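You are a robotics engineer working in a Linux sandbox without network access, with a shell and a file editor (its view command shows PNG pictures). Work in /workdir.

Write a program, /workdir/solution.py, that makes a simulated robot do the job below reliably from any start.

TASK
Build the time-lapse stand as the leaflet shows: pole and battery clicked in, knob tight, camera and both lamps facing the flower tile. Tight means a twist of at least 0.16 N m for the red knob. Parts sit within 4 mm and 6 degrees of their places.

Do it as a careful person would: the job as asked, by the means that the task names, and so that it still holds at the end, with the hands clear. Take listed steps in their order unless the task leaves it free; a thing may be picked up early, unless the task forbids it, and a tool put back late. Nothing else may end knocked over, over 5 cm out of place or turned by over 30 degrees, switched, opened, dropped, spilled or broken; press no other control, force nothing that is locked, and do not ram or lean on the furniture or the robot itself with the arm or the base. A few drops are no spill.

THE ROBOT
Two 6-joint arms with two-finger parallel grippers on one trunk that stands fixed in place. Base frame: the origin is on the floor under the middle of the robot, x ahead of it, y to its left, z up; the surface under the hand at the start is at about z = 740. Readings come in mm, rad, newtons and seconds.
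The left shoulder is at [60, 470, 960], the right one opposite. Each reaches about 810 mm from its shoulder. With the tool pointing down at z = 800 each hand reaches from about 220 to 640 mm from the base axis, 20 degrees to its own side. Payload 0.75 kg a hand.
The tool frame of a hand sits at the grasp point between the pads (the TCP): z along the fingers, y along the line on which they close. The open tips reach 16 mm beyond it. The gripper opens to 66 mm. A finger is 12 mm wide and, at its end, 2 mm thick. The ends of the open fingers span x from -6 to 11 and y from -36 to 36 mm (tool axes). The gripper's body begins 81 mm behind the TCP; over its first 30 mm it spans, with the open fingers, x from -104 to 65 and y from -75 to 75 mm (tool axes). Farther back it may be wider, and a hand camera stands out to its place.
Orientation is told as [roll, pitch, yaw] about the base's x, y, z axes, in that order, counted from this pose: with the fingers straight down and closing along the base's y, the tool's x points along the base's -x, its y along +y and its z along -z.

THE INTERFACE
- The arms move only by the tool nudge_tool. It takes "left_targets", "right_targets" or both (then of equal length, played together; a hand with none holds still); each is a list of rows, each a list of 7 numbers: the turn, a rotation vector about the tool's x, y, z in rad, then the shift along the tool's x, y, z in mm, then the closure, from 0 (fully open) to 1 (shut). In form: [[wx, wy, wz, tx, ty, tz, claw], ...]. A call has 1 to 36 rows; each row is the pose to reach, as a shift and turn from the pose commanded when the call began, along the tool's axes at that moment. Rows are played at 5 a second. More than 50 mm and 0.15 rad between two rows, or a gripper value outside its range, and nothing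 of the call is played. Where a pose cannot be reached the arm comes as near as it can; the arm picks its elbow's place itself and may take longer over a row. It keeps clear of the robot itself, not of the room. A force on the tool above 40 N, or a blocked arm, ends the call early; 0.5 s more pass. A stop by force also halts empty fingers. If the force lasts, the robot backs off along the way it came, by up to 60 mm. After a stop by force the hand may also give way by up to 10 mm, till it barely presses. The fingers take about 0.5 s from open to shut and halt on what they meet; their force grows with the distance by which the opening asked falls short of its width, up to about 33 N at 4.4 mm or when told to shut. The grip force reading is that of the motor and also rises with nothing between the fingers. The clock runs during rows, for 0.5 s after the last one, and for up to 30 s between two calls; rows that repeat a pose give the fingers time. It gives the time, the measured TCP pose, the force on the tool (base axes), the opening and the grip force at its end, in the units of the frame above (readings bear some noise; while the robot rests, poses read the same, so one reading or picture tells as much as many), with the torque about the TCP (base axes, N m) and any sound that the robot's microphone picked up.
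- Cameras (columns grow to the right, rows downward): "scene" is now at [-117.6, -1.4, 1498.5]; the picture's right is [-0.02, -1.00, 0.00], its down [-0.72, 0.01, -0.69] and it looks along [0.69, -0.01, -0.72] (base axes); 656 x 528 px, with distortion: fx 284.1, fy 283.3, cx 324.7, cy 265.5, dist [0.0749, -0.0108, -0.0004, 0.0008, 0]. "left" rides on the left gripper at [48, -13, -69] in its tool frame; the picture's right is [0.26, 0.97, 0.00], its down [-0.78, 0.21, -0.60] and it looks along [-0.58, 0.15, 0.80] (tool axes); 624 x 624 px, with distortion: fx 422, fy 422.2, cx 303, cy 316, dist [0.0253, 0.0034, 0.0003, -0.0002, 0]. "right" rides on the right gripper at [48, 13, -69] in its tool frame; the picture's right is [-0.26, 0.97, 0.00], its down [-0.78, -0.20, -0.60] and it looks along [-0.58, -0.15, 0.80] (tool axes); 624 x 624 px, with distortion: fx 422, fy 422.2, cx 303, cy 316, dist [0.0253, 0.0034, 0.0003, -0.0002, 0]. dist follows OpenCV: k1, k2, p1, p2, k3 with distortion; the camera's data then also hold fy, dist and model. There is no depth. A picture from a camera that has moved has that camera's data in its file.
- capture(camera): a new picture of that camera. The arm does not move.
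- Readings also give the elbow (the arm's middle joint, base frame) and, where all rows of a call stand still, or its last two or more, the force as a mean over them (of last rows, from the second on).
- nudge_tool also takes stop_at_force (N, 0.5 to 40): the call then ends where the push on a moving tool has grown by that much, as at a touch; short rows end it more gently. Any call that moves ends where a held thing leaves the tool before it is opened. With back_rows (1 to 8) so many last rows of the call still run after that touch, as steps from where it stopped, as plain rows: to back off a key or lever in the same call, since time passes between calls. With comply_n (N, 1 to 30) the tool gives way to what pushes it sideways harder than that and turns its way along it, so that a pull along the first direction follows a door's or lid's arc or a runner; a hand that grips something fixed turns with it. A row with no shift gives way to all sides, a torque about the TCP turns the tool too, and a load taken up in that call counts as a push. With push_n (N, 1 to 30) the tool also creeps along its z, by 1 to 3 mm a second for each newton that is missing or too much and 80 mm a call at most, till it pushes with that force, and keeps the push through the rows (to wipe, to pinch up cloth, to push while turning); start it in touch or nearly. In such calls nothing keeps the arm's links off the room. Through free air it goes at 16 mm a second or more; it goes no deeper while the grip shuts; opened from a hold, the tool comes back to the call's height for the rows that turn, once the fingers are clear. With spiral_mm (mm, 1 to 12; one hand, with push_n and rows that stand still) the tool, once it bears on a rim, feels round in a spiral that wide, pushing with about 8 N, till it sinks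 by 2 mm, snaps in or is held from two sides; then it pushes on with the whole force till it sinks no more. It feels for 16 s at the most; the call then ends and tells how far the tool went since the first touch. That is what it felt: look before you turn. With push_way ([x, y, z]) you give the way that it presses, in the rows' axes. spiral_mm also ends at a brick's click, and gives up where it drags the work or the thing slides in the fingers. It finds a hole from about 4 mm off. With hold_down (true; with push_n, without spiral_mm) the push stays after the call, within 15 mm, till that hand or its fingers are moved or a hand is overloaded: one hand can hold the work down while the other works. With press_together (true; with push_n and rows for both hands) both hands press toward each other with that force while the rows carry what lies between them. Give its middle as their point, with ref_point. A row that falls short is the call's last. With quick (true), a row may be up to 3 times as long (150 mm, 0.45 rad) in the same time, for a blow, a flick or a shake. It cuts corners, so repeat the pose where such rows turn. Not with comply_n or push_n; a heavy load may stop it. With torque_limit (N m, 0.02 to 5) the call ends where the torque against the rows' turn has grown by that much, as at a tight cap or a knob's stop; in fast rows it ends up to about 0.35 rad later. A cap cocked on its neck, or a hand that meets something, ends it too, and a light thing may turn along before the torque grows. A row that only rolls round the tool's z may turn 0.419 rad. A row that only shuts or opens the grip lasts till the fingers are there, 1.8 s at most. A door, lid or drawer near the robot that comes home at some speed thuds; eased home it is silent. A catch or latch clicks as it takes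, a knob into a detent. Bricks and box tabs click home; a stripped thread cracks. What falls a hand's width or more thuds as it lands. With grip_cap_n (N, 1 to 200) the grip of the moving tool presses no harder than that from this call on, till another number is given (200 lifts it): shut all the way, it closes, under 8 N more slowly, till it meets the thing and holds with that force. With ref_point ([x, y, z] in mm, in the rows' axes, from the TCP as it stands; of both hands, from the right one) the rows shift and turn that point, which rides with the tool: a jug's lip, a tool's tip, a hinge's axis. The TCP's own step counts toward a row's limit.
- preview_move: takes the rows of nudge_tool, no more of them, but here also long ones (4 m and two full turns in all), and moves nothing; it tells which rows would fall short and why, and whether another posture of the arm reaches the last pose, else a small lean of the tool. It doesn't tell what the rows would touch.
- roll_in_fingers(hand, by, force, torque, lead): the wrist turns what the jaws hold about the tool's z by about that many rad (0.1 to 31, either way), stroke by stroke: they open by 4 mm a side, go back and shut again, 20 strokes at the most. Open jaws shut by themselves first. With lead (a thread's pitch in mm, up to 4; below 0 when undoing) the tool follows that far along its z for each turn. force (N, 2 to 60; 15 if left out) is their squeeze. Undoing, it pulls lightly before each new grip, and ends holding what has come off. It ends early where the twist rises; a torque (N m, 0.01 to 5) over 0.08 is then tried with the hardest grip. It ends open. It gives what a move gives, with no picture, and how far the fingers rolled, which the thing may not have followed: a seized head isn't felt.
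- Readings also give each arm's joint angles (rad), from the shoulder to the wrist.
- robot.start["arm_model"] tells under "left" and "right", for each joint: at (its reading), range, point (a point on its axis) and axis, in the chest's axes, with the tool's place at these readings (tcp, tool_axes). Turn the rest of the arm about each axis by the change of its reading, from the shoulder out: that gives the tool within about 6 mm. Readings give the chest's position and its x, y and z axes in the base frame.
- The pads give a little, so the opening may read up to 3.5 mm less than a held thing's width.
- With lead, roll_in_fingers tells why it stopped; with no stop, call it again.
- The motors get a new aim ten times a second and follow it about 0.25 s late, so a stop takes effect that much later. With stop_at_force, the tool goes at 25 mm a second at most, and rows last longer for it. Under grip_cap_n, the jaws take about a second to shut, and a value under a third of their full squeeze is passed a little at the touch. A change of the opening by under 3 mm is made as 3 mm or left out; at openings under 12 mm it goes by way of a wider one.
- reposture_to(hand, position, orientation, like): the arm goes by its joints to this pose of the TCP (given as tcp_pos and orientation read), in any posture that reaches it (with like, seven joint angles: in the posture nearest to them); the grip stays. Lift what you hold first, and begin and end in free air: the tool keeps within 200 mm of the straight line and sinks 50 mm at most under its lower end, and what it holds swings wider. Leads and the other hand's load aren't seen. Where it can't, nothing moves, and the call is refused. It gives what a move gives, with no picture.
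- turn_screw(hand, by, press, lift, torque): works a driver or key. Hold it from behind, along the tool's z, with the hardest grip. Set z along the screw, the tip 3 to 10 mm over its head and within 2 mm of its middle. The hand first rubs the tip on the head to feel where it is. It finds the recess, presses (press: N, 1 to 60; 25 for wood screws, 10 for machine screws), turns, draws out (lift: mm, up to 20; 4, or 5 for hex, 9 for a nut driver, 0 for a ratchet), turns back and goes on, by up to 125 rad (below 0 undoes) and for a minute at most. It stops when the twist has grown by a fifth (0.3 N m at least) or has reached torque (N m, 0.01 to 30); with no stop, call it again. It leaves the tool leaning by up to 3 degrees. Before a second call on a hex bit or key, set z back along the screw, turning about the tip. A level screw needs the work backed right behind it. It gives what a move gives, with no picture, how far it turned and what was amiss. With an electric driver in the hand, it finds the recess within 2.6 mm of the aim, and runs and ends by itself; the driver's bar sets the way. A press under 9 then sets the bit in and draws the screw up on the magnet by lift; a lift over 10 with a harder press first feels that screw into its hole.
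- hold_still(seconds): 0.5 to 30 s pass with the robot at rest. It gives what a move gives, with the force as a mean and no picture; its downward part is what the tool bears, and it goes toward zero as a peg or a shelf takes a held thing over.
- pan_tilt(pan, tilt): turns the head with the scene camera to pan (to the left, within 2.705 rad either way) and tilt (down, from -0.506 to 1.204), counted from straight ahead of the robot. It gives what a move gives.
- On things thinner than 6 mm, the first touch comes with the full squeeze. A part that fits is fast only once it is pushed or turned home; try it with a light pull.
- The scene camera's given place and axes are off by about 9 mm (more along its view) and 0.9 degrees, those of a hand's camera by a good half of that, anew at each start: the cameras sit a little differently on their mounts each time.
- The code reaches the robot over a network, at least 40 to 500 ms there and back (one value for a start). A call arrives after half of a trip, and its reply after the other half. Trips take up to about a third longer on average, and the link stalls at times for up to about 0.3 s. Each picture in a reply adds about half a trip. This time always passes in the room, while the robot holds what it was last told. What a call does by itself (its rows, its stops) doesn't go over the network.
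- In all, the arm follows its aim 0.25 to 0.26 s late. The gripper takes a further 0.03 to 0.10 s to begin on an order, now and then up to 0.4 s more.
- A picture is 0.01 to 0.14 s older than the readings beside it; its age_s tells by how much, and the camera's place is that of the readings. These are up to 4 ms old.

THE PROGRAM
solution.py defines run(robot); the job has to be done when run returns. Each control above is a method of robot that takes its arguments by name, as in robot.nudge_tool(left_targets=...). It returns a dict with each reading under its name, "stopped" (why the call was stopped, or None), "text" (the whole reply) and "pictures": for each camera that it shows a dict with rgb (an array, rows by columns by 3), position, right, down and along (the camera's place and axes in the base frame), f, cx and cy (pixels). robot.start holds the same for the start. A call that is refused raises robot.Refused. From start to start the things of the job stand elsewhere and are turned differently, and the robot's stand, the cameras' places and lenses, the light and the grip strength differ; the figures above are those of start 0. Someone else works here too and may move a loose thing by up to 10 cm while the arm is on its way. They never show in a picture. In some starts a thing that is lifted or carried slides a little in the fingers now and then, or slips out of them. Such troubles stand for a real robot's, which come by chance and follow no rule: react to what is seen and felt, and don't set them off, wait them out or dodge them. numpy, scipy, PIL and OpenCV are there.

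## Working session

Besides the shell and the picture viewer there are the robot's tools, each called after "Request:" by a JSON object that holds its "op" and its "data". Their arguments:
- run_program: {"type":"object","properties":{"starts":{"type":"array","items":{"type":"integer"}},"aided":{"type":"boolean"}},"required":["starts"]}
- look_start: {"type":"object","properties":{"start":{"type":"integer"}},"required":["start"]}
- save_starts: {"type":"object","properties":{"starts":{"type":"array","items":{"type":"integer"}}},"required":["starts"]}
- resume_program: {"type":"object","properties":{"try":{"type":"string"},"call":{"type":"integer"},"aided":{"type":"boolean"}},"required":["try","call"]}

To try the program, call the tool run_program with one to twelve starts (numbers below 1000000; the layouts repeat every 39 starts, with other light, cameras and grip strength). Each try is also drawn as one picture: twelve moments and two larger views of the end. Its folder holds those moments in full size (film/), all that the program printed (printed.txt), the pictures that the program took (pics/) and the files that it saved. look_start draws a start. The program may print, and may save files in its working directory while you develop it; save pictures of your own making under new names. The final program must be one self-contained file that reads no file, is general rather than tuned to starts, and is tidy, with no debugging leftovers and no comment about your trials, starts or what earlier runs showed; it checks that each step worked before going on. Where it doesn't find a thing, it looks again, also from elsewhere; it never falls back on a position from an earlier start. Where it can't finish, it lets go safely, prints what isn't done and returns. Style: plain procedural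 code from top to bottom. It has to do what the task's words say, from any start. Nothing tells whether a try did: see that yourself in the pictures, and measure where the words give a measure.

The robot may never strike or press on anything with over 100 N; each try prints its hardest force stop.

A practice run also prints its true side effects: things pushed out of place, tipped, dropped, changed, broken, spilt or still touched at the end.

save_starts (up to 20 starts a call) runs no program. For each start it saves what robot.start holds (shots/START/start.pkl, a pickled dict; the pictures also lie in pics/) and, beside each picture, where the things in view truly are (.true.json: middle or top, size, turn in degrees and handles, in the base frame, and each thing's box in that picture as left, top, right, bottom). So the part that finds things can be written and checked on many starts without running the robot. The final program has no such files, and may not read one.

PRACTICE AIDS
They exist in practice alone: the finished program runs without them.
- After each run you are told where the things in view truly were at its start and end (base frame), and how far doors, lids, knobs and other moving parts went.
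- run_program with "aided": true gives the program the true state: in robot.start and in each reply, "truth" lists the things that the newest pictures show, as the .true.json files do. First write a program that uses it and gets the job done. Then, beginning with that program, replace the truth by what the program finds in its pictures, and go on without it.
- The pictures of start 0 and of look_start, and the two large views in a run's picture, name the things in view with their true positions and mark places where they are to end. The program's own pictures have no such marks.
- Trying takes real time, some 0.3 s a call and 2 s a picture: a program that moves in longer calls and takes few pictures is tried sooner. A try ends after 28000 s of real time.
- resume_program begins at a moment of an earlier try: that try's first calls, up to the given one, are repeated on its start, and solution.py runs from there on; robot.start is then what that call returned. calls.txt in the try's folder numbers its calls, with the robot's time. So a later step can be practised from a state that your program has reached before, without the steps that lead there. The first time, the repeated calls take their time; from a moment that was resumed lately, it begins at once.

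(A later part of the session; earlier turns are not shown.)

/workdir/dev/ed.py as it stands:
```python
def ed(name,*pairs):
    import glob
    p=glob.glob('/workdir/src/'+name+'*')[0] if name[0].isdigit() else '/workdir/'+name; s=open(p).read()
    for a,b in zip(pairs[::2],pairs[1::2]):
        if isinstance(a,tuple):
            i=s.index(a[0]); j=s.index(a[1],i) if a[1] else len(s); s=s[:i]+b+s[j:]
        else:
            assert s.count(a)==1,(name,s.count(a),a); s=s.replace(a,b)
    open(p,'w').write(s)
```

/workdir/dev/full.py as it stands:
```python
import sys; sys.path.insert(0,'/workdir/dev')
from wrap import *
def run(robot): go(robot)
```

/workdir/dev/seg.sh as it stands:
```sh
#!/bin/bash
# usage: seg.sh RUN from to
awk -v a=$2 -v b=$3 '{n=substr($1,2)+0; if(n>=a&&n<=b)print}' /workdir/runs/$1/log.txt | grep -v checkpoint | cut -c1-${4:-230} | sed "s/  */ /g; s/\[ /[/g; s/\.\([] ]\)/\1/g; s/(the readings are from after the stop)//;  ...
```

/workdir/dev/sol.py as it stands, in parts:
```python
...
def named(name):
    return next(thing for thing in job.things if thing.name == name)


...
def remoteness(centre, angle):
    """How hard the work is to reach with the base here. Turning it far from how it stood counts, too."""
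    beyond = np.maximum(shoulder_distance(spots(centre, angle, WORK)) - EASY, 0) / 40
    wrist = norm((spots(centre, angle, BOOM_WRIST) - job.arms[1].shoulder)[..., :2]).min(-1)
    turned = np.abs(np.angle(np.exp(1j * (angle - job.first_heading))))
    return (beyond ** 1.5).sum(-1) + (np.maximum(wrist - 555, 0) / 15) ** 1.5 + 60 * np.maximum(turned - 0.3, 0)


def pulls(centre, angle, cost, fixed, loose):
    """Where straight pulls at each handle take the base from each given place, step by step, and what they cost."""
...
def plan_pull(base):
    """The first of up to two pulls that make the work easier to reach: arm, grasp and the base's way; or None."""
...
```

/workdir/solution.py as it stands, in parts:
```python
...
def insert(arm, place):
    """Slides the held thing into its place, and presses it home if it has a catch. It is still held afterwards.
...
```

View /tmp/a.png

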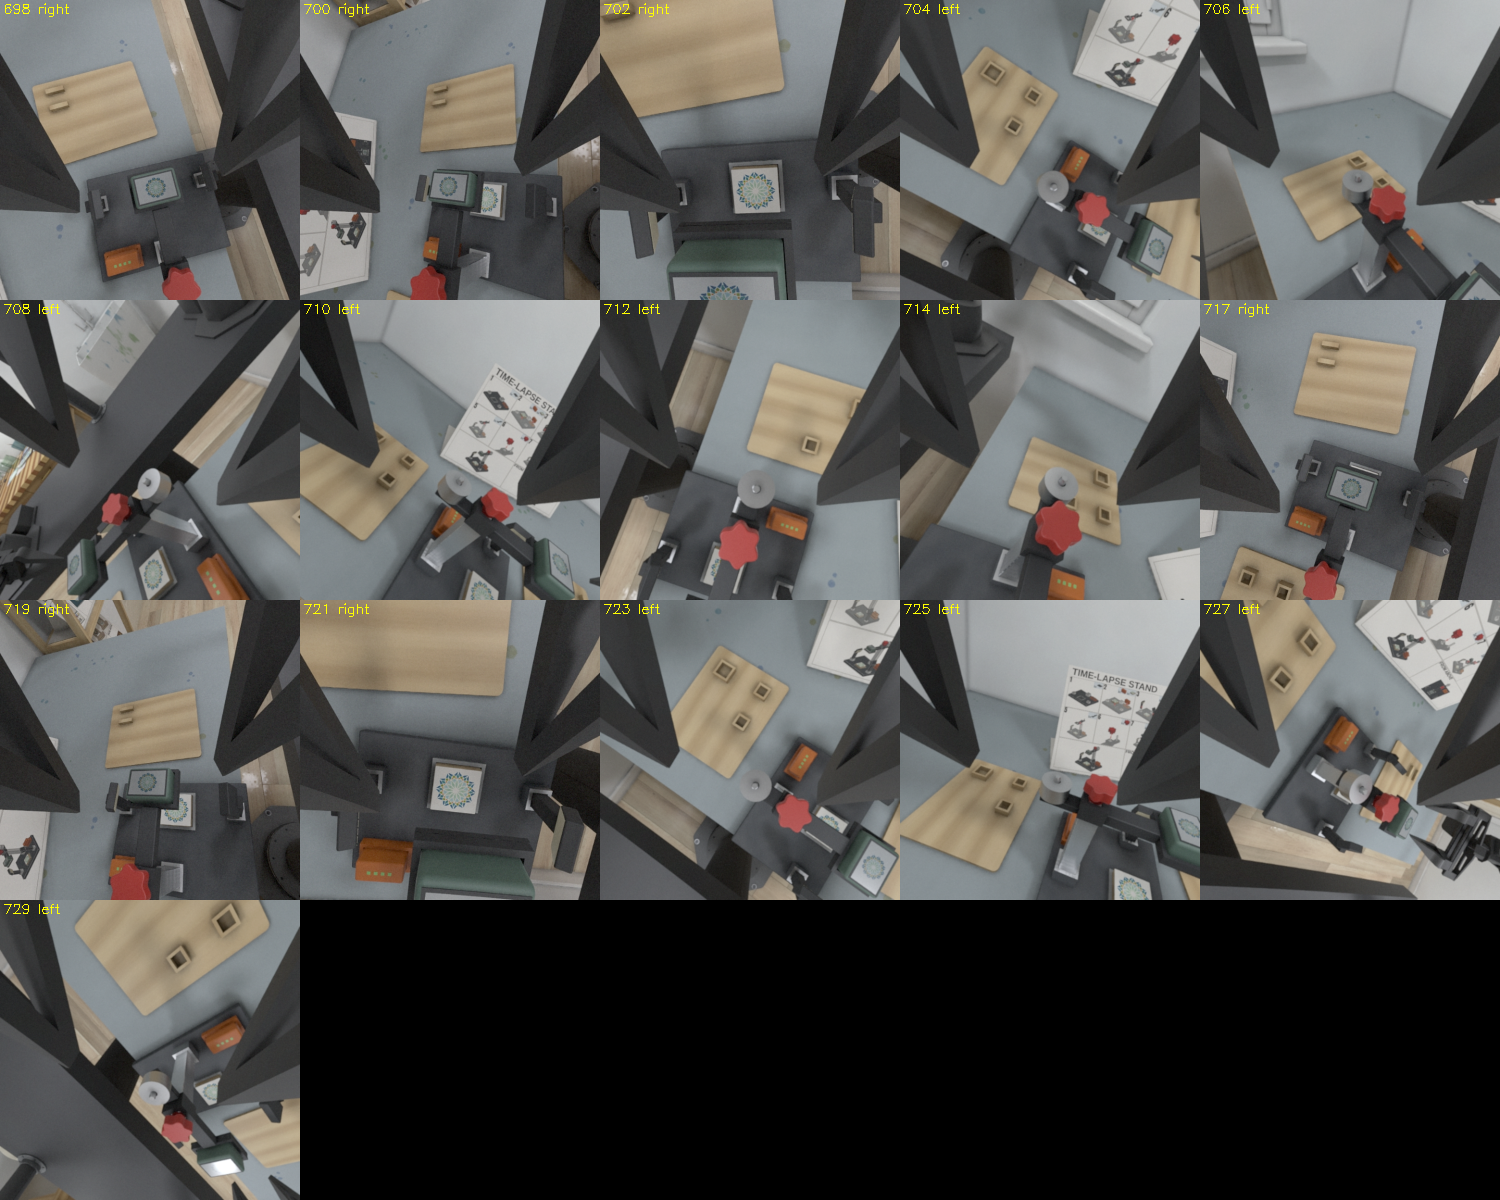

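```bash
cd /workdir && grep -n "edge_match\|edge_map\|view.image\|\.maps" src/*.py | cut -c1-170; cat src/10_geometry.py | sed -n 1,118p
```

```text
src/50_vision.py:32:    return ((pixels > border) & (pixels < np.array(view.image.shape[1::-1]) - border - 1)).all(-1)
src/50_vision.py:82:    profile = sample(view.image, pixels[:, None, None] + offsets[:, None, None] * across[:, None, None]
src/50_vision.py:154:def edge_map(view, blur):
src/50_vision.py:156:    if blur not in view.maps:
src/50_vision.py:157:        image = cv2.GaussianBlur(np.sqrt(view.image + 8) * 16, (0, 0), 0.8)
src/50_vision.py:164:        view.maps[blur] = np.array([layer - 0.7 * cv2.blur(layer, (41, 41)) for layer in layers], np.float16)
src/50_vision.py:165:    return view.maps[blur]
src/50_vision.py:168:def edge_match(view, P, along, poses, blur=4):
src/50_vision.py:175:    return (edge_map(view, blur)[layer, v, u] * inside).mean(-1, dtype=float)
src/50_vision.py:189:    match = sum(edge_match(v, *sharp_edges(shape, start, v, []), poses) for v in views)
src/60_finding.py:32:    logs = np.log(cv2.blur(view.image, (3, 3)) + 2)
src/60_finding.py:51:    if 'tints' not in view.maps:
src/60_finding.py:55:        view.maps['tints'] = c.astype(np.float16)
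src/60_finding.py:56:    return view.maps['tints'].astype(np.float32)
src/60_finding.py:84:    mask = np.zeros(view.image.shape[:2], np.uint8)
src/60_finding.py:205:        match = [sum(len(e[0]) * edge_match(v, *e, inv(v.pose) @ part) for v, e in edges if len(e[0]))
src/60_finding.py:220:            match = sum(edge_match(v, *e, inv(v.pose) @ moves @ M) for v, e in edges if len(e[0]) > 20)
src/62_calibrate.py:11:    match = edge_match(view, P, along, turn(turns) @ local)
src/64_survey.py:82:        views[-1].maps.clear()
src/80_handling.py:23:        match = edge_match(view, P, along, inv(arm.mount) @ slips)
"""Builds the time-lapse stand in the order of the leaflet.

The hand cameras find each thing by its colour and measure it by fitting the edges of a shape model.
A planner chooses arms, grasps and, where one grasp will not do, places to put a part down in between.
Lengths are in mm and angles in rad. A pose is a 4 x 4 matrix.
"""
import re
from contextlib import suppress

import cv2
import numpy as np
from scipy.optimize import least_squares
from scipy.spatial.transform import Rotation

TABLE = 740.0
X, Y, Z = np.eye(3)
EYE = np.eye(4)


class Trouble(Exception):
    """A step that could not be carried out."""


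class Record:
    """Named values."""

    def __init__(self, **values):
        vars(self).update(values)


def changed(record, **values):
    return Record(**{**vars(record), **values})


job = Record()


def trace(*values):
    job.robot.trace(*values)


# ---------------------------------------------------------------- geometry

def shift(p):
    p = np.asarray(p, float)
    M = np.tile(EYE, p.shape[:-1] + (1, 1))
    M[..., :3, 3] = p
    return M


def turn(axis, angle=1.0):
    v = np.asarray(axis, float) * np.asarray(angle, float)[..., None]
    M = np.tile(EYE, v.shape[:-1] + (1, 1))
    M[..., :3, :3] = Rotation.from_rotvec(v.reshape(-1, 3)).as_matrix().reshape(v.shape[:-1] + (3, 3))
    return M


def inv(M):
    N = M.copy()
    N[..., :3, :3] = M[..., :3, :3].swapaxes(-1, -2)
    N[..., :3, 3:] = -N[..., :3, :3] @ M[..., :3, 3:]
    return N


def apply(M, P):
    if np.ndim(P) == 1:
        return M[..., :3, :3] @ P + M[..., :3, 3]
    return P @ M[..., :3, :3].swapaxes(-1, -2) + M[..., None, :3, 3]


def norm(v):
    return np.linalg.norm(v, axis=-1)


def unit(v):
    return v / np.maximum(norm(v), 1e-9)[..., None]


def rotvec(M):
    return Rotation.from_matrix(M[..., :3, :3].reshape(-1, 3, 3)).as_rotvec().reshape(M.shape[:-2] + (3,))


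def twist(x, centre=np.zeros(3)):
    """The motion that turns by x[:3] about centre and shifts by x[3:]."""
    return shift(centre + x[..., 3:]) @ turn(x[..., :3]) @ shift(-centre)


def untwist(M, centre=np.zeros(3)):
    return np.concatenate([rotvec(M), apply(M, centre) - centre], -1)


def between(A, B, count):
    """Poses on the straight way from A to B, without A."""
    x = untwist(B @ inv(A), A[:3, 3])
    return twist(np.linspace(0, 1, count + 1)[1:, None] * x, A[:3, 3]) @ A


def level(angle):
    return np.array([np.cos(angle), np.sin(angle), 0])


def heading(M):
    return np.arctan2(M[..., 1, 0], M[..., 0, 0])


def tilt(M):
    return np.arccos(np.clip(M[..., 2, 2], -1, 1))


def grid(*axes):
    return np.stack(np.meshgrid(*axes, indexing='ij'), -1).reshape(-1, len(axes))


def some(items, count):
    """At most count of the items, evenly spread."""
    return items[np.linspace(0, len(items) - 1, min(count, len(items))).astype(int)]
```

```bash
cd /workdir && cat src/70_planning.py src/72_places.py
```

```text
# ---------------------------------------------------------------- choosing grasps

# Where a thing can be held: the point between the pads, the closing line, the width there,
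# how far the finger tips reach past the point, and a cost.
HOLDS = {
    'base': [((0, 65, 39), axis, 36.1, 8, 0) for axis in (X, Y)]
            + [((x, -40, 32), axis, 28.1, 7, 0) for x in (-102, 102) for axis in (X, Y)],
    'battery': [((0, 0, 25), Y, 26, 9, 0), ((0, 0, 18), Y, 26, 9, 0.1), ((0, 0, 18), Z, 36, 9, 0.2),
                ((0, 0, 23), X, 56, 8, 0.7), ((0, 0, 18), X, 56, 8, 0.8), ((0, 0, 28), X, 56, 8, 0.9),
                ((18, 0, 18), Y, 26, 9, 0.6), ((-18, 0, 18), Y, 26, 9, 0.6)],
    'tile': [((0, 0, 12.5), axis, 56, 5, 0.3) for axis in (X, Y)]
            + [(18 * level(a) + 8 * Z, Z, 16, 9, 1) for a in np.arange(4) * np.pi / 2],
    'lamp': [((0, 0, z), axis, 18, 8, cost) for z, cost in ((38, 0.5), (52, 0.2), (66, 0)) for axis in (X, Y)]
            + [(apply(LAMP_HEAD, -3 * Z), X, 44, 8, 0.4), (apply(LAMP_HEAD, 4 * Z), LAMP_HEAD[:3, 1], 13.7, 9, 0.7)],
    'pole': [((0, 0, z), axis, 26, 9, cost) for z, cost in ((55, 0), (70, 0), (90, 0), (127, 0)) for axis in (X, Y)]
            + [((0, 0, 153), axis, 16, 8, 0.4) for axis in (X, Y)],
    'boom': [((0, 0, 13), X, 32, 9, 0), ((0, -32, 10), X, 22, 7, 1.2), ((0, 0, 22), Y, 32, 4.5, 2)],
    'knob': [((0, 0, 19), level(a + np.pi / 6), 35.3, 8, 0) for a in LOBES[:3]]
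            + [((0, 0, 19), level(a), 39, 8, 0.8) for a in LOBES[:3]] + [((0, 0, 12), Z, 24.7, 6, 1.5)],
    'camera': [((0, 0, 28), Y, 40, 8, 0), ((0, 0, 23), Y, 40, 9, 0.1), ((0, 0, 28), X, 56, 8, 0.7),
               ((0, 0, 23), X, 56, 8, 0.8)] + [((x, 0, 23), Z, 26.8, 8, 1) for x in (-20, 20)],
    'weight': [((0, 0, 12), level(a), 38, 8, 0) for a in np.arange(6) * np.pi / 6]
              + [(12 * level(a) + 10 * Z, Z, 20, 6, 1) for a in LOBES],
}
PAD_X, TIP = 4.0, 15.8
LENS = np.array([[48.0, 0, -69]])
STAND_OFF, LIFT = 45.0, 40.0
NEVER = 1e3
GRASPS = {}


def grasps_of(thing):
    """All poses of the tool in a thing's frame at which the hand fits round it, with their widths and costs."""
    if thing.name not in GRASPS:
        rows = []
        for point, axis, width, bite, cost in HOLDS[thing.name]:
            along = unit(np.cross(axis, Z if abs(axis[2]) < 0.9 else X))
            fingers, balls = finger_shape(width + 2), [hand_balls(arm, width + 2) for arm in job.arms]
            for closing in (axis, -axis):
                frame = shift(point)
                frame[:3, :3] = np.array([along, closing, np.cross(along, closing)]).T
                for G in frame @ turn(Y, np.radians(np.arange(0, 360, 7.5))) @ shift([-PAD_X, 0, bite - TIP]):
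                    inside = apply(inv(G), thing.shape.points)
                    if (all((outside(thing.shape, apply(G, b[:, :3])) > b[:, 3]).all() for b in balls)
                            and outside(fingers, inside).min() > 0):
                        rows.append((G, width, cost + 2 * (outside(thing.shape, apply(G, LENS)) < 25).any()))
        GRASPS[thing.name] = Record(poses=np.array([r[0] for r in rows]), widths=np.array([r[1] for r in rows]),
                                    costs=np.array([r[2] for r in rows]))
    return GRASPS[thing.name]


def reach_cost(arm, tools):
    """How awkward tool poses are for the arm, and its joints there."""
    q, margin = solve(arm, tools)
    cost = (0.06 / np.maximum(margin, 0.01) + 0.8 * (1 - tools[..., 2, 2] ** 2) + 0.15 * q[..., 3] ** 2
            + 6 * np.maximum(1.4 - q[..., 2], 0) ** 2)
    return np.where(margin > 0.02, cost, NEVER), q


def grasp_room(arm, tools, opening, ignore):
    """The room round the hand at each pose; it counts for less the farther it is from the finger tips."""
    balls = hand_balls(arm, opening)
    scale = 1 + np.maximum(10 - balls[:, 2], 0) / 45
    room = (room_left(apply(tools, balls[:, :3]), balls[:, 3], ignore, each=True) / scale).min(-1)
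    others = [t for t in job.things if t.pose is not None and t not in ignore]
    edges = np.concatenate([apply(t.pose, t.shape.points) for t in others])
    edges = edges[norm(edges - tools[:, :3, 3].mean(0)) < 120]
    open_ones = np.flatnonzero(room > -2)
    if len(edges) and len(open_ones):
        gaps = outside(finger_shape(opening), apply(inv(tools[open_ones]), edges[:: len(edges) // 400 + 1]))
        room[open_ones] = np.minimum(room[open_ones], gaps.min(-1))
    return room


def room_cost(arm, thing, M, chosen, ignore=()):
    """What it costs, in room and reach on the way in and out, to hold a thing at M with these grasps."""
    grasps = grasps_of(thing)
    tools, widths = M @ grasps.poses[chosen], grasps.widths[chosen]
    back, above = tools @ shift(-STAND_OFF * Z), shift(LIFT * Z) @ tools
    room = np.full(len(tools), 30.0)
    for width in set(widths):
        for poses, opening in ((tools, gape(width)), (tools, width), (tools @ shift(-20 * Z), gape(width)),
                               (back, OPEN), (above, width)):
            i = np.flatnonzero((widths == width) & (room > thing.least_room))
            if len(i):
                room[i] = np.minimum(room[i], grasp_room(arm, poses[i], opening, [thing, *ignore]))
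    q, margin = solve(arm, np.array([tools, back, above]))
    limbs = room_left(limb_points(arm, q[0], tools), 42.0, [thing])
    good = (room > thing.least_room) & (limbs > 10) & (margin.min(0) > -0.03) & (np.ptp(q, axis=0).max(-1) < 0.9)
    return np.where(good, 2.5 / (np.maximum(room, 0) + 0.3) + 10 * np.maximum(0.04 - margin.min(0), 0), NEVER)


def gape(width):
    return min(width + 11, OPEN)


def stroke_lobes(arm, M, grasps):
    """For each grasp of the knob at M, by how many lobes one stroke can turn it."""
    tools = M @ turn(Z, -np.arange(13) * np.pi / 12)[:, None] @ grasps.poses
    cost, q = reach_cost(arm, tools)
    fine = (cost < 4) & (np.abs(np.diff(q, axis=0, prepend=q[:1])).max(-1) < 0.6) & (grasps.poses[:, 2, 2] < -0.4)
    fine &= solve(arm, tools @ shift(-STAND_OFF * Z))[1] > -0.03
    return np.maximum(np.cumprod(fine, 0).sum(0) - 1, 0) // 4 * (grasps.widths == 35.3)


def plan_moves(thing, goals, stops=(), ignore=()):
    """The cheapest way of bringing a thing to one of the goal places, by way of up to three of the stops.

    Gives its cost and its moves, each an arm, a grasp and a place. For a thing that lies far away, the hand may lean
    outwards and let it roll into the grip.
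    """
    outwards = min(((middle(thing) - arm.shoulder) * [1, 1, 0] for arm in job.arms), key=norm)
    can_roll = thing.seat is None and (thing.name not in ('pole', 'lamp') or tilt(thing.pose) > 1)
    corners = apply(thing.pose, thing.shape.corners)
    sunk = np.clip((surface_height(corners) - corners[:, 2]).max(), 0, 4)
    start, plans = shift(sunk * Z) @ thing.pose, []
    for angle in (0, 0.15, 0.3, 0.45) if can_roll and norm(outwards) > 570 else [0]:
        rolled = twist(np.r_[angle * np.cross(unit(outwards), Z), 0, 0, 0], middle(thing)) @ start
        cost, moves = cheapest_moves(thing, rolled, goals, stops, ignore)
        for move in moves[:1]:
            move.lean = inv(start) @ rolled
        plans.append((cost + 12 * angle, moves))
    return min(plans, key=lambda plan: plan[0])


def cheapest_moves(thing, start, goals, stops, ignore):
    """Searches over places, arms and grasps. The room at a place is only examined once a plan would use it."""
    grasps = grasps_of(thing)
    places = [Record(pose=start, holder=None, cost=0.0), *goals, *stops]
    poses, risks = np.array([p.pose for p in places]), np.array([p.cost for p in places])
    count, sockets = len(grasps.poses), np.array([p.holder is not None for p in places])
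    costs = np.full((len(places), 2, count), NEVER, np.float32)
    p, g = np.nonzero(poses[:, 2, :3] @ grasps.poses[:, :3, 2].T < -0.35)
    for a, arm in enumerate(job.arms):
        near = norm(poses[p, :3, 3] - arm.shoulder) < 850
        tools = poses[p[near]] @ grasps.poses[g[near]]
        blind = 4 * np.maximum(tools[:, 2, :3] @ arm.mount[:3, 2] + 0.55, 0)
        costs[p[near], a, g[near]] = reach_cost(arm, tools)[0] + blind * sockets[p[near]]
    for i, goal in enumerate(goals, 1):
        for a, arm in enumerate(job.arms):
            if goal.holder is not None and thing.name == 'pole':
                costs[i, a] += 0.015 * grasps.poses[:, 2, 3]
            if goal.holder is not None and thing.name == 'knob':
                costs[i, a] += np.array([NEVER, 3, 0.3, 0])[stroke_lobes(arm, goal.pose, grasps)]
    costs[sockets] += 10 * (grasps.widths < 15)
    costs[0] += np.array([penalty(thing, arm, grasps) for arm in job.arms])
    examined = set()
    flat, each = costs.reshape(len(places), -1), np.tile(grasps.costs, 2) + 2 + 0.6 * thing.moves
    for _ in range(400):
        arrive, steps = np.r_[0, [NEVER] * (len(places) - 1)], []
        for _ in range(4 if len(stops) else 1):
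            lifted = arrive[:, None] + flat
            source = lifted.argmin(0)
            lowered = lifted.min(0) + each + flat
            arrive = lowered.min(1) + risks
            arrive[0] = NEVER
            steps.append((arrive.copy(), lowered.argmin(1), source))
            arrive[1:1 + len(goals)] = NEVER
        total, last, end = min((s[0][1 + i], k, 1 + i) for k, s in enumerate(steps) for i in range(len(goals)))
        if total >= NEVER:
            break
        moves, doubtful = [], set()
        for _, grasp, source in steps[last::-1]:
            a, g = divmod(grasp[end], count)
            moves.insert(0, Record(arm=job.arms[a], grasp=g, place=places[end]))
            doubtful |= {(end, a), (source[grasp[end]], a)} - examined
            end = source[grasp[end]]
        if not doubtful:
            return total, moves
        for i, a in doubtful:
            chosen = np.flatnonzero(costs[i, a] < NEVER)
            costs[i, a, chosen] += room_cost(job.arms[a], thing, poses[i], chosen, ignore)
        examined |= doubtful
    return NEVER, []


def penalty(thing, arm, grasps):
    """What is added to grasps like those that have failed on this thing."""
    extra = np.zeros(len(grasps.poses))
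    for failed_arm, failed in thing.failures:
        alike = np.abs(grasps.poses[:, :3, 1] @ grasps.poses[failed, :3, 1]) > 0.9
        alike &= norm(grasps.poses[:, :3, 3] - grasps.poses[failed, :3, 3]) < 8
        same = (failed_arm is arm) & (grasps.poses[:, :3, 0] @ grasps.poses[failed, :3, 0] > 0.9)
        extra += alike * (0.7 + 0.5 * same)
    return extra


# ---------------------------------------------------------------- places

HALVES, QUARTERS = turn(Z, np.arange(2) * np.pi), turn(Z, np.arange(4) * np.pi / 2)
# Where each part belongs: what holds it, its poses there, and how deep it slides in.
SEATS = {
    'battery': ('base', shift([78, 65, 20]) @ HALVES, 12),
    'tile': ('base', shift([0, -40, 20]) @ QUARTERS, 4),
    'lamp': ('base', [shift([102 * s, -40, 20]) @ turn(Z, -s * np.pi / 2) for s in (1, -1)], 18),
    'pole': ('base', shift([0, 65, 20]) @ QUARTERS, 26),
    'boom': ('base', [shift([0, 65, 160])], 23.5),
    'knob': ('boom', shift(24 * Z) @ turn(Z, LOBES), 10),
    'camera': ('boom', shift([0, -105, -5.7]) @ HALVES, 7.7),
    'weight': ('boom', shift([0, 52, 9.7]) @ turn(Z, np.arange(12) * np.pi / 6), 28),
}
CATCHES = ('battery', 'pole')
# The ways of lying in which a part may be put down in between.
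STEADY = {'battery': [EYE, turn(X, np.pi / 2), turn(X, -np.pi / 2)], 'tile': [EYE, turn(X, np.pi / 2)],
          'lamp': RESTS['lamp'][1:], 'pole': list(turn(X, np.pi / 2) @ QUARTERS), 'boom': [EYE],
          'knob': [EYE, turn(X, np.pi), turn(X, np.pi / 2)], 'weight': [EYE],
          'camera': [EYE, turn(X, np.pi), turn(X, np.pi / 2), turn(X, -np.pi / 2)]}


def socket_place(holder, local, depth, cost=0.0):
    return Record(pose=holder.pose @ local, holder=holder, local=local, depth=depth, cost=cost)


def vacant(place, thing):
    return all(t is thing or t.pose is None or norm(t.pose[:3, 3] - place.pose[:3, 3]) > 9 for t in job.things)


def seats_of(thing):
    """A part's places. The lamp socket far from the left arm is filled first, so that the near one can be a stop."""
    holder, poses, depth = SEATS[thing.name]
    places = [socket_place(named(holder), local, depth) for local in poses]
    if thing.name != 'lamp':
        return places
    places.sort(key=lambda p: norm(p.pose[:3, 3] - job.arms[0].shoulder))
    return [p for p in places if vacant(p, thing)][-1:]


def seat_at(thing):
    """The place of its own in which a thing seems to be, or None."""
    for place in seats_of(thing):
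        miss = untwist(inv(place.pose) @ thing.pose)
        if norm(miss[3:5]) < 6 and abs(miss[5]) < 6 + 8 * (thing.name == 'knob') and norm(miss[:3]) < 0.55:
            return place
    return None


def floor_plan(solids, edge=True):
    """For each cell over the table, its distance from these solids, each given with its pose, and from the edge."""
    image = np.ones(CELLS, np.uint8)
    image[:, :edge * int((job.edge - CORNER[0]) / CELL)] = 0
    for solid, M in solids:
        cells = (apply(M, solid.rings.reshape(-1, 3)) - CORNER)[:, :2] / CELL
        cv2.fillConvexPoly(image, cv2.convexHull(cells.round().astype(np.int32)), 0)
    return np.broadcast_to(CELL * cv2.distanceTransform(image, cv2.DIST_L2, 3), (len(LEVELS), *CELLS))


def solids_of(things, plates=True):
    return [(solid, t.pose) for t in things if t.pose is not None
            for solid in t.shape.solids[int(not plates and 'board' in t.name):]]


def free_places(thing, count, avoid=(), ways=()):
    """Places on the table and the boards where a thing can lie clear of the others and of the solids to avoid."""
    gaps = floor_plan(solids_of([t for t in job.things if t is not thing and t.seat is None], False) + list(avoid))
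    places, shape, ways = [], thing.shape, ways or STEADY[thing.name]
    points = np.r_[some(shape.points, 60), some(shape.corners, 16)]
    for _ in range(20 * count):
        spot = job.random.uniform([job.edge + 25, -480, 0], [600, 480, 0]) * [1, job.random.choice([0.4, 1]), 1]
        spot[1] += job.centre / 2
        spot[2] = surface_height(spot[None])[0]
        way = ways[job.random.integers(len(ways))]
        M = shift(spot) @ turn(Z, job.random.uniform(0, 2 * np.pi)) @ resting(shape, way)
        P = apply(M, points)
        gap = look_up(gaps, P).min()
        if gap > 9 and (surface_height(P + 6 * unit((P - spot) * [1, 1, 0])) == spot[2]).all():
            places.append(Record(pose=M, holder=None, cost=20 / gap))
        if len(places) == count:
            break
    return places


def stops_of(thing):
    """Places where a thing may be put down to be taken anew."""
    places = free_places(thing, 240)
    if thing.name == 'lamp':
        base, board = named('base'), named('lamp board')
        sockets = [(base, [102 * s, -40, 20], 18) for s in (1, -1)]
        sockets += [(board, [50, y, 6], 14) for y in (70, -10) if board.pose is not None]
        upright = [socket_place(holder, shift(p) @ R, depth, 2.0) for holder, p, depth in sockets for R in QUARTERS]
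        places += [p for p in upright if vacant(p, None)]
    return places
```

```bash
cd /workdir && cp solution.py /tmp/solution_065.py && cp dev/full.py solution.py && python -c "
import sys; sys.path.insert(0,'dev'); import sol; print('ok')"
```

```text
ok
```

Request:
{"op": "run_program", "data": {"starts": [1021,1033,1000,1006,1024]}}

```text
start 1021: the program ran to its end; ended at 1317 s after 748 calls; force stops 1, the hardest at 40 N; side effects: none; picture: runs/066_start1021/film.png
truly, at the start (base frame, mm): stand base middle [453.0, -27.0, 763.0], turned -4.0 degrees; flower tile middle [338.0, -326.0, 754.0], turned 59.0 degrees; camera boom middle [450.0, -206.0, 765.0], turned -85.0 degrees; counterweight middle [371.0, 340.0, 756.0], turned -174.0 degrees; little camera middle [599.0, -334.0, 761.0], turned -15.0 degrees; little lamp middle [447.0, 162.0, 760.0], turned -1.0 degrees; little lamp middle [565.0, 205.0, 755.0], turned 2.0 degrees; orange battery middle [482.0, 266.0, 759.0], turned 86.0 degrees; square pole middle [528.0, 295.0, 833.0], turned -90.0 degrees; red knob middle [369.0, 223.0, 758.0], turned -113.0 degrees; pole and lamp board middle [458.0, 250.0, 750.0], turned -90.0 degrees; boom and camera board middle [452.0, -258.0, 748.0], turned -85.0 degrees
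truly, at the end (base frame, mm): stand base middle [377.0, 7.0, 763.0], turned -7.0 degrees; flower tile middle [372.0, -32.0, 768.0], turned -97.0 degrees; camera boom middle [382.0, 40.0, 919.0], turned -6.0 degrees; counterweight middle [391.0, 124.0, 920.0], turned -66.0 degrees; little camera middle [373.0, -33.0, 912.0], turned -7.0 degrees; little lamp middle [466.0, -45.0, 814.0], turned -98.0 degrees; little lamp middle [277.0, -20.0, 814.0], turned 83.0 degrees; orange battery middle [462.0, 62.0, 778.0], turned -7.0 degrees; square pole middle [385.0, 72.0, 847.0], turned -97.0 degrees; red knob middle [385.0, 72.0, 937.0], turned 172.0 degrees; boom and camera board middle [452.0, -258.0, 748.0], turned -85.0 degrees; pole and lamp board middle [456.0, 252.0, 750.0], turned -89.0 degrees
A step failed and is made good: no free way for the left arm.
The stand is built.

start 1033: the program ran to its end; ended at 1404 s after 690 calls; force stops 1, the hardest at 40 N; side effects: none; picture: runs/066_start1033/film.png
truly, at the start (base frame, mm): stand base middle [408.0, 10.0, 763.0], turned -88.0 degrees; flower tile middle [286.0, -360.0, 754.0], turned -8.0 degrees; camera boom middle [406.0, -225.0, 765.0], turned 103.0 degrees; counterweight middle [340.0, 310.0, 756.0], turned -81.0 degrees; little camera middle [550.0, -347.0, 758.0], turned 175.0 degrees; little lamp middle [492.0, 247.0, 754.0], turned 117.0 degrees; little lamp middle [323.0, 250.0, 753.0], turned -89.0 degrees; orange battery middle [398.0, 295.0, 764.0], turned -90.0 degrees; square pole middle [478.0, 295.0, 833.0], turned -90.0 degrees; red knob middle [345.0, 198.0, 758.0], turned 166.0 degrees; pole and lamp board middle [408.0, 250.0, 750.0], turned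 -90.0 degrees; boom and camera board middle [380.0, -308.0, 748.0], turned -83.0 degrees
truly, at the end (base frame, mm): stand base middle [318.0, -5.0, 763.0], turned -104.0 degrees; flower tile middle [279.0, 5.0, 768.0], turned 166.0 degrees; camera boom middle [350.0, -13.0, 919.0], turned -103.0 degrees; counterweight middle [432.0, -33.0, 920.0], turned 84.0 degrees; little camera middle [279.0, 3.0, 913.0], turned -103.0 degrees; little lamp middle [302.0, 97.0, 814.0], turned -14.0 degrees; little lamp middle [257.0, -89.0, 814.0], turned 166.0 degrees; orange battery middle [363.0, -96.0, 778.0], turned 76.0 degrees; square pole middle [381.0, -21.0, 847.0], turned -104.0 degrees; red knob middle [381.0, -21.0, 937.0], turned -104.0 degrees; boom and camera board middle [380.0, -308.0, 748.0], turned -83.0 degrees; pole and lamp board middle [407.0, 250.0, 750.0], turned -90.0 degrees
A step failed and is made good: the left hand is blocked.
A step failed and is made good: the left arm was stopped: stopped in row 6 (left hand): the force on the tool passed its limit at 40 N (the readings are from after the stop); the commanded pose is now the measured one.
A step failed and is made good: no free way for the left arm.
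A step failed and is made good: no free way for the left arm.
A step failed and is made good: the stand has shifted.
The stand is built.

start 1000: the program ran to its end; ended at 1287 s after 693 calls; force stops 0; side effects: none; picture: runs/066_start1000/film.png
truly, at the start (base frame, mm): stand base middle [522.0, -59.0, 763.0], turned -84.0 degrees; flower tile middle [331.0, -424.0, 752.0], turned 112.0 degrees; camera boom middle [461.0, -263.0, 765.0], turned -90.0 degrees; counterweight middle [406.0, 290.0, 756.0], turned 156.0 degrees; little camera middle [616.0, -324.0, 758.0], turned 106.0 degrees; little lamp middle [358.0, 102.0, 749.0], turned -124.0 degrees; little lamp middle [462.0, 175.0, 800.0], turned -92.0 degrees; orange battery middle [486.0, 295.0, 759.0], turned 109.0 degrees; square pole middle [546.0, 268.0, 833.0], turned -92.0 degrees; red knob middle [398.0, 197.0, 758.0], turned -15.0 degrees; boom and camera board middle [458.0, -315.0, 748.0], turned -90.0 degrees; pole and lamp board middle [475.0, 225.0, 750.0], turned -92.0 degrees
truly, at the end (base frame, mm): stand base middle [349.0, -72.0, 763.0], turned -90.0 degrees; flower tile middle [308.0, -72.0, 768.0], turned 90.0 degrees; camera boom middle [382.0, -72.0, 919.0], turned -90.0 degrees; counterweight middle [467.0, -72.0, 920.0], turned 138.0 degrees; little camera middle [310.0, -72.0, 913.0], turned 90.0 degrees; little lamp middle [309.0, 24.0, 814.0], turned 0.0 degrees; little lamp middle [308.0, -167.0, 814.0], turned 180.0 degrees; orange battery middle [414.0, -150.0, 778.0], turned 89.0 degrees; square pole middle [414.0, -72.0, 847.0], turned -89.0 degrees; red knob middle [414.0, -72.0, 937.0], turned 91.0 degrees; boom and camera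 board middle [458.0, -315.0, 748.0], turned -90.0 degrees
The stand is built.

start 1006: the program ran to its end; ended at 1667 s after 1009 calls; force stops 1, the hardest at 40 N; side effects: none; picture: runs/066_start1006/film.png
truly, at the start (base frame, mm): stand base middle [510.0, -7.0, 763.0], turned -89.0 degrees; flower tile middle [327.0, -332.0, 753.0], turned -148.0 degrees; camera boom middle [461.0, -213.0, 765.0], turned -90.0 degrees; counterweight middle [406.0, 273.0, 756.0], turned -173.0 degrees; little camera middle [567.0, -329.0, 765.0], turned 1.0 degrees; little lamp middle [551.0, 234.0, 762.0], turned 142.0 degrees; little lamp middle [446.0, 200.0, 800.0], turned -90.0 degrees; orange battery middle [465.0, 341.0, 759.0], turned -129.0 degrees; square pole middle [528.0, 295.0, 833.0], turned -90.0 degrees; red knob middle [392.0, 160.0, 758.0], turned 104.0 degrees; pole and lamp board middle [458.0, 250.0, 750.0], turned -90.0 degrees; boom and camera board middle [458.0, -265.0, 748.0], turned -90.0 degrees
truly, at the end (base frame, mm): stand base middle [346.0, -29.0, 763.0], turned -91.0 degrees; flower tile middle [306.0, -29.0, 768.0], turned -1.0 degrees; camera boom middle [378.0, -29.0, 919.0], turned -90.0 degrees; counterweight middle [463.0, -30.0, 921.0], turned 111.0 degrees; little camera middle [306.0, -29.0, 912.0], turned -90.0 degrees; little lamp middle [308.0, 67.0, 814.0], turned -1.0 degrees; little lamp middle [305.0, -124.0, 814.0], turned 179.0 degrees; orange battery middle [410.0, -108.0, 778.0], turned 90.0 degrees; red knob middle [411.0, -30.0, 937.0], turned -165.0 degrees; boom and camera board middle [458.0, -265.0, 748.0], turned -90.0 degrees; pole and lamp board middle [458.0,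 250.0, 750.0], turned -90.0 degrees
A step failed and is made good: the right arm was stopped: stopped in row 2 (right hand): the force on the tool passed its limit at 40 N (the readings are from after the stop); the commanded pose is now the measured one.
A step failed and is made good: no free way for the left arm.
A step failed and is made good: the stand has shifted.
A step failed and is made good: the fingers do not get round the knob.
The stand is built.

start 1024: the program ran to its end; ended at 1572 s after 874 calls; force stops 0; side effects: none; picture: runs/066_start1024/film.png
truly, at the start (base frame, mm): stand base middle [464.0, 85.0, 763.0], turned 158.0 degrees; flower tile middle [298.0, -261.0, 753.0], turned 124.0 degrees; camera boom middle [420.0, -119.0, 765.0], turned -87.0 degrees; counterweight middle [308.0, 390.0, 756.0], turned 17.0 degrees; little camera middle [582.0, -250.0, 760.0], turned -110.0 degrees; little lamp middle [458.0, 308.0, 762.0], turned -160.0 degrees; little lamp middle [387.0, 330.0, 762.0], turned -171.0 degrees; orange battery middle [369.0, 439.0, 759.0], turned 100.0 degrees; square pole middle [483.0, 398.0, 833.0], turned -90.0 degrees; red knob middle [321.0, 283.0, 758.0], turned 94.0 degrees; boom and camera board middle [420.0, -171.0, 748.0], turned -87.0 degrees; pole and lamp board middle [413.0, 353.0, 750.0], turned -90.0 degrees; camera stand leaflet middle [741.0, 82.0, 873.0], turned -87.0 degrees
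truly, at the end (base frame, mm): stand base middle [400.0, 124.0, 763.0], turned 166.0 degrees; flower tile middle [408.0, 163.0, 768.0], turned -13.0 degrees; camera boom middle [392.0, 92.0, 919.0], turned 165.0 degrees; counterweight middle [371.0, 11.0, 921.0], turned 144.0 degrees; little camera middle [411.0, 163.0, 912.0], turned 166.0 degrees; little lamp middle [316.0, 185.0, 814.0], turned 76.0 degrees; little lamp middle [501.0, 141.0, 814.0], turned -104.0 degrees; orange battery middle [308.0, 79.0, 778.0], turned -13.0 degrees; square pole middle [384.0, 61.0, 847.0], turned -14.0 degrees; red knob middle [384.0, 61.0, 937.0], turned -149.0 degrees; pole and lamp board middle [409.0, 354.0, 750.0], turned -89.0 degrees
A step failed and is made good: no free way for the left arm.
A step failed and is made good: no free way for the left arm.
A step failed and is made good: no free way for the left arm.
A step failed and is made good: no free way for the left arm.
A step failed and is made good: no free way for the left arm.
A step failed and is made good: no free way for the left arm.
A step failed and is made good: no free way for the left arm.
A step failed and is made good: no free way for the left arm.
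A step failed and is made good: no free way for the left arm.
A step failed and is made good: no free way for the left arm.
A step failed and is made good: no free way for the left arm.
A step failed and is made good: no free way for the left arm.
The stand is built.
```

```bash
cd /workdir; grep -h MEM runs/066_start1000/log.txt | cut -c1-200; for s in 1021 1033 1006 1024; do echo == $s; grep MEM runs/066_start$s/log.txt | tail -1 | cut -c1-200;  grep -n "TROUBLE\|DONE\|thud\|40 N" runs/066_start$s/log.txt | cut -c1-150; done; grep -c "no free way" runs/0{58,59,60,61}_*/printed.txt | grep -v ":0"
```

```text
[9] MEM peak 201 now 133 anon 75 in ['survey', 'calibrate_arm', 'look', 'travel', 'play', 'send']
[66] MEM peak 420 now 257 anon 198 in ['bring_near', 'drag', 'close_on', 'travel', 'play', 'send']
== 1021
[69] MEM peak 431 now 307 anon 248 in ['bring_near', 'drag', 'close_on', 'travel', 'play', 'send']
125:[158] DONE battery [462.  66. 778.] yaw 172 tilt 0
147:[183] DONE tile [371. -28. 768.] yaw -98 tilt 0
208:[261] DONE lamp [465. -42. 814.] yaw -98 tilt 0
222:[276] TROUBLE no free way for the left arm
266:[339] DONE lamp [276. -15. 814.] yaw 82 tilt 0
295:[369]     nudge_tool {} | stopped in row 11 (left hand): the force on the tool passed its limit at 40 N (the readings are from after the stop); 
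314:[404] DONE pole [385.  76. 847.] yaw -98 tilt 0
338:[437] DONE boom [382.  44. 919.] yaw -8 tilt 0
461:[622] DONE knob [385.  81. 933.] yaw -70 tilt 0
500:[670] DONE camera [372. -24. 912.] yaw -6 tilt 0
524:[699] DONE weight [389. 133. 920.] yaw -36 tilt 0
== 1033
[85] MEM peak 452 now 310 anon 250 in ['inspect', 'look_round', 'look', 'travel', 'play', 'send']
99:[118] DONE battery [351. -95. 778.] yaw -102 tilt 0
122:[144] DONE tile [266.   4. 768.] yaw -12 tilt 0
170:[210] DONE lamp [245. -89. 814.] yaw 168 tilt 0
178:[218] TROUBLE the left hand is blocked
179:[222]     nudge_tool {} | stopped in row 6 (left hand): the force on the tool passed its limit at 40 N (the readings are from after the stop); 
180:[222] TROUBLE the left arm was stopped: stopped in row 6 (left hand): the force on the tool passed its limit at 40 N (the readings are from after 
192:[238] TROUBLE no free way for the left arm
193:[241] TROUBLE no free way for the left arm
226:[293] DONE lamp [286.  97. 814.] yaw -12 tilt 0
252:[324] DONE pole [368. -18. 847.] yaw -102 tilt 0
278:[353] DONE boom [336. -11. 919.] yaw -102 tilt 0
371:[484] TROUBLE the stand has shifted
461:[614] DONE knob [371. -23. 935.] yaw 14 tilt 0
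485:[640] DONE camera [269.   2. 913.] yaw -104 tilt 0
516:[679] DONE weight [423. -36. 919.] yaw 16 tilt 0
== 1006
[66] MEM peak 406 now 287 anon 228 in ['bring_near', 'drag', 'close_on', 'travel', 'play', 'send']
71:[88]     nudge_tool {} | stopped in row 2 (right hand): the force on the tool passed its limit at 40 N (the readings are from after the stop); 
72:[88] TROUBLE the right arm was stopped: stopped in row 2 (right hand): the force on the tool passed its limit at 40 N (the readings are from after 
150:[204] DONE battery [408. -98. 778.] yaw -89 tilt 0
174:[234] DONE tile [302. -23. 768.] yaw 1 tilt 0
202:[266] DONE lamp [ 304. -117.  814.] yaw -179 tilt 0
216:[280] TROUBLE no free way for the left arm
259:[341] DONE lamp [301.  74. 814.] yaw 1 tilt 0
285:[375] DONE pole [407. -19. 847.] yaw -89 tilt 0
309:[401] DONE boom [375. -21. 919.] yaw -89 tilt 0
431:[586] TROUBLE the stand has shifted
453:[621] TROUBLE the fingers do not get round the knob
631:[894] DONE knob [411. -26. 934.] yaw 133 tilt 0
653:[920] DONE camera [306. -24. 913.] yaw 89 tilt 0
713:[996] DONE weight [464. -25. 920.] yaw -91 tilt 0
== 1024
[145] MEM peak 426 now 304 anon 244 in ['inspect', 'look_round', 'look', 'travel', 'play', 'send']
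112:[145] DONE battery [313.  76. 778.] yaw -13 tilt 0
156:[198] DONE tile [412. 161. 768.] yaw -13 tilt 0
201:[251] DONE lamp [505. 140. 814.] yaw -103 tilt 0
256:[332] DONE lamp [319. 182. 814.] yaw 77 tilt 0
284:[366] DONE pole [389.  59. 847.] yaw -13 tilt 0
323:[414] DONE boom [397.  89. 919.] yaw 167 tilt 0
454:[611] DONE knob [387.  59. 935.] yaw -151 tilt 0
487:[658] TROUBLE no free way for the left arm
492:[666] TROUBLE no free way for the left arm
497:[675] TROUBLE no free way for the left arm
502:[683] TROUBLE no free way for the left arm
507:[692] TROUBLE no free way for the left arm
512:[701] TROUBLE no free way for the left arm
517:[710] TROUBLE no free way for the left arm
522:[718] TROUBLE no free way for the left arm
541:[747] TROUBLE no free way for the left arm
552:[763] TROUBLE no free way for the left arm
553:[765] TROUBLE no free way for the left arm
554:[767] TROUBLE no free way for the left arm
597:[836] DONE camera [412. 161. 912.] yaw -14 tilt 0
622:[865] DONE weight [374.   8. 919.] yaw 166 tilt 0
runs/058_start69/printed.txt:1
runs/060_start56/printed.txt:2
runs/060_start58/printed.txt:2
runs/060_start60/printed.txt:2
runs/060_start61/printed.txt:3
runs/060_start63/printed.txt:2
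runs/061_start65/printed.txt:2
runs/061_start70/printed.txt:1
runs/061_start74/printed.txt:1
```

```bash
cd /workdir && python - <<'E'
import sys; sys.path.insert(0,'dev')
from ed import ed
ed('85','''    further = pulls(*[a.ravel()[tried] for a in (centres, angles, costs)], fixed, loose)
    totals[tried] = np.minimum(totals[tried], (further[2] + remoteness(*further[:2])).reshape(len(tried), -1).min(1))
''','''    for some_tried in np.array_split(tried, 10):
        further = pulls(*[a.ravel()[some_tried] for a in (centres, angles, costs)], fixed, loose)
        totals[some_tried] = np.minimum(totals[some_tried], (further[2] + remoteness(*further[:2])).min((1, 2, 3)))
'''.replace('some_tried','part'))
E
cat >> dev/mem.py <<'E'
T('pull',lambda:plan_pull(named('base')))
E
python dev/mem.py | tail -1; dev/seg.sh 066_start1024 640 700 190
```

```text
pull                   kept    0 temp   23 total    4 (301, 297) 2.1s
[640] settle [0.1 -0.1 -0.1 0.2 0.9 0.5] [1.1 1.4 2.7]
[641] settle [-0.2 0.1 -0.1 0.5 -0.3 -0.1] [0.9 1.1 2.8]
[642] closed right 56.0 55.4 [-0.2 0.1 -0.1 0.5 -0.3 -0.1]
[644] grip camera 0.93 244 [0.1 10.4 -0.1 2 -0.2 -1.5]
[645] travel right [0.0, 2.0, 3.0, -1.0, -5.0, 5.0] [-1.0, 1.0, -1.0, 0.8878987963115417, 1.0, 1.0] [-0.3 -0.4 -1.7]
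[646] grip camera 0.93 244 [0 0.1 0 -0 -0 -0 ]
[647] settle [0.3 -0 0.2 0.4 2 1.3] [0.8 0.9 1.2]
[650] put down camera [-0.1 -0.1 -0.2 -0.5 -1.4 -0.6]
[654] travel right [-1.0, 4.0, -3.0, -7.0, -1.0, 7.0] [-1.0, -1.0, 1.0, 1.0, -1.0, 1.0] [1.4 -0.1 -0.7]
[656] travel right [-1.0, 2.0, -2.0, -3.0, -3.0, 4.0] [1.0, -1.0, 1.0, -1.0, -1.0, -1.0] [1.2 0.4 -0 ]
[657] plan camera [355 -141 766] yaw -145 tilt 90 7.74 l w56 z29 37>52 to [412 161]S
[658] TROUBLE no free way for the left arm
[663] travel right [-0.0, -5.0, 8.0, 3.0, -5.0, -1.0] [1.0, 1.0, -1.0, 1.0, -1.0, 1.0] [-1 -0.5 0.1]
[665] travel right [-1.0, 4.0, -1.0, -1.0, -1.0, 1.0] [-1.0, 1.0, 1.0, 1.0, -1.0, 1.0] [0.5 -0.7 -1.8]
[666] plan camera [354 -141 765] yaw -144 tilt 90 8.87 l w56 z29 37>52 to [412 161]S
[666] TROUBLE no free way for the left arm
[671] travel right [3.0, 3.0, -9.0, 1.0, 1.0, 9.0] [1.0, -1.0, -1.0, -1.0, -1.0, 1.0] [0.9 2.5 1.3]
[673] travel right [-0.0, 1.0, 1.0, 5.0, -1.0, 1.0] [1.0, -1.0, 1.0, -1.0, -1.0, 1.0] [-0.7 -0 -0.9]
[674] plan camera [355 -141 766] yaw -145 tilt 90 10.2 l w56 z29 37>52 to [412 161]S
[675] TROUBLE no free way for the left arm
[680] travel right [1.0, 1.0, -5.0, 1.0, 7.0, -1.0] [1.0, 1.0, 1.0, 1.0, -1.0, -1.0] [-0.3 0.7 1.1]
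[682] travel right [-3.0, 8.0, -7.0, -2.0, 3.0, 0.0] [-1.0, 1.0, -1.0, 1.0, 1.0, 1.0] [1.2 -1.2 -2 ]
[683] plan camera [354 -142 765] yaw -145 tilt 92 10.32 l w56 z35 39>52 to [412 161]S
[683] TROUBLE no free way for the left arm
[688] travel right [1.0, 5.0, -1.0, 1.0, -1.0, 1.0] [1.0, -1.0, -1.0, -1.0, -1.0, -1.0] [-0.4 0.6 -2.2]
[690] travel right [4.0, 0.0, 6.0, -2.0, -7.0, 1.0] [1.0, -1.0, 1.0, -1.0, -1.0, 1.0] [-1.7 0.4 -1.5]
[691] plan camera [355 -141 765] yaw -145 tilt 90 11.4 l w56 z29 37>52 to [412 161]S
[692] TROUBLE no free way for the left arm
[697] travel right [-2.0, -0.0, 2.0, 2.0, -1.0, -4.0] [1.0, 1.0, -1.0, 1.0, -1.0, 1.0] [0.1 -0.3 -0.3]
[699] travel right [4.0, 4.0, -1.0, 5.0, 0.0, 5.0] [1.0, -1.0, 1.0, -1.0, -1.0, 1.0] [-2.5 1.2 -1.9]
[700] plan camera [355 -141 766] yaw -145 tilt 91 11.46 l w56 z35 38>52 to [412 161]S
```

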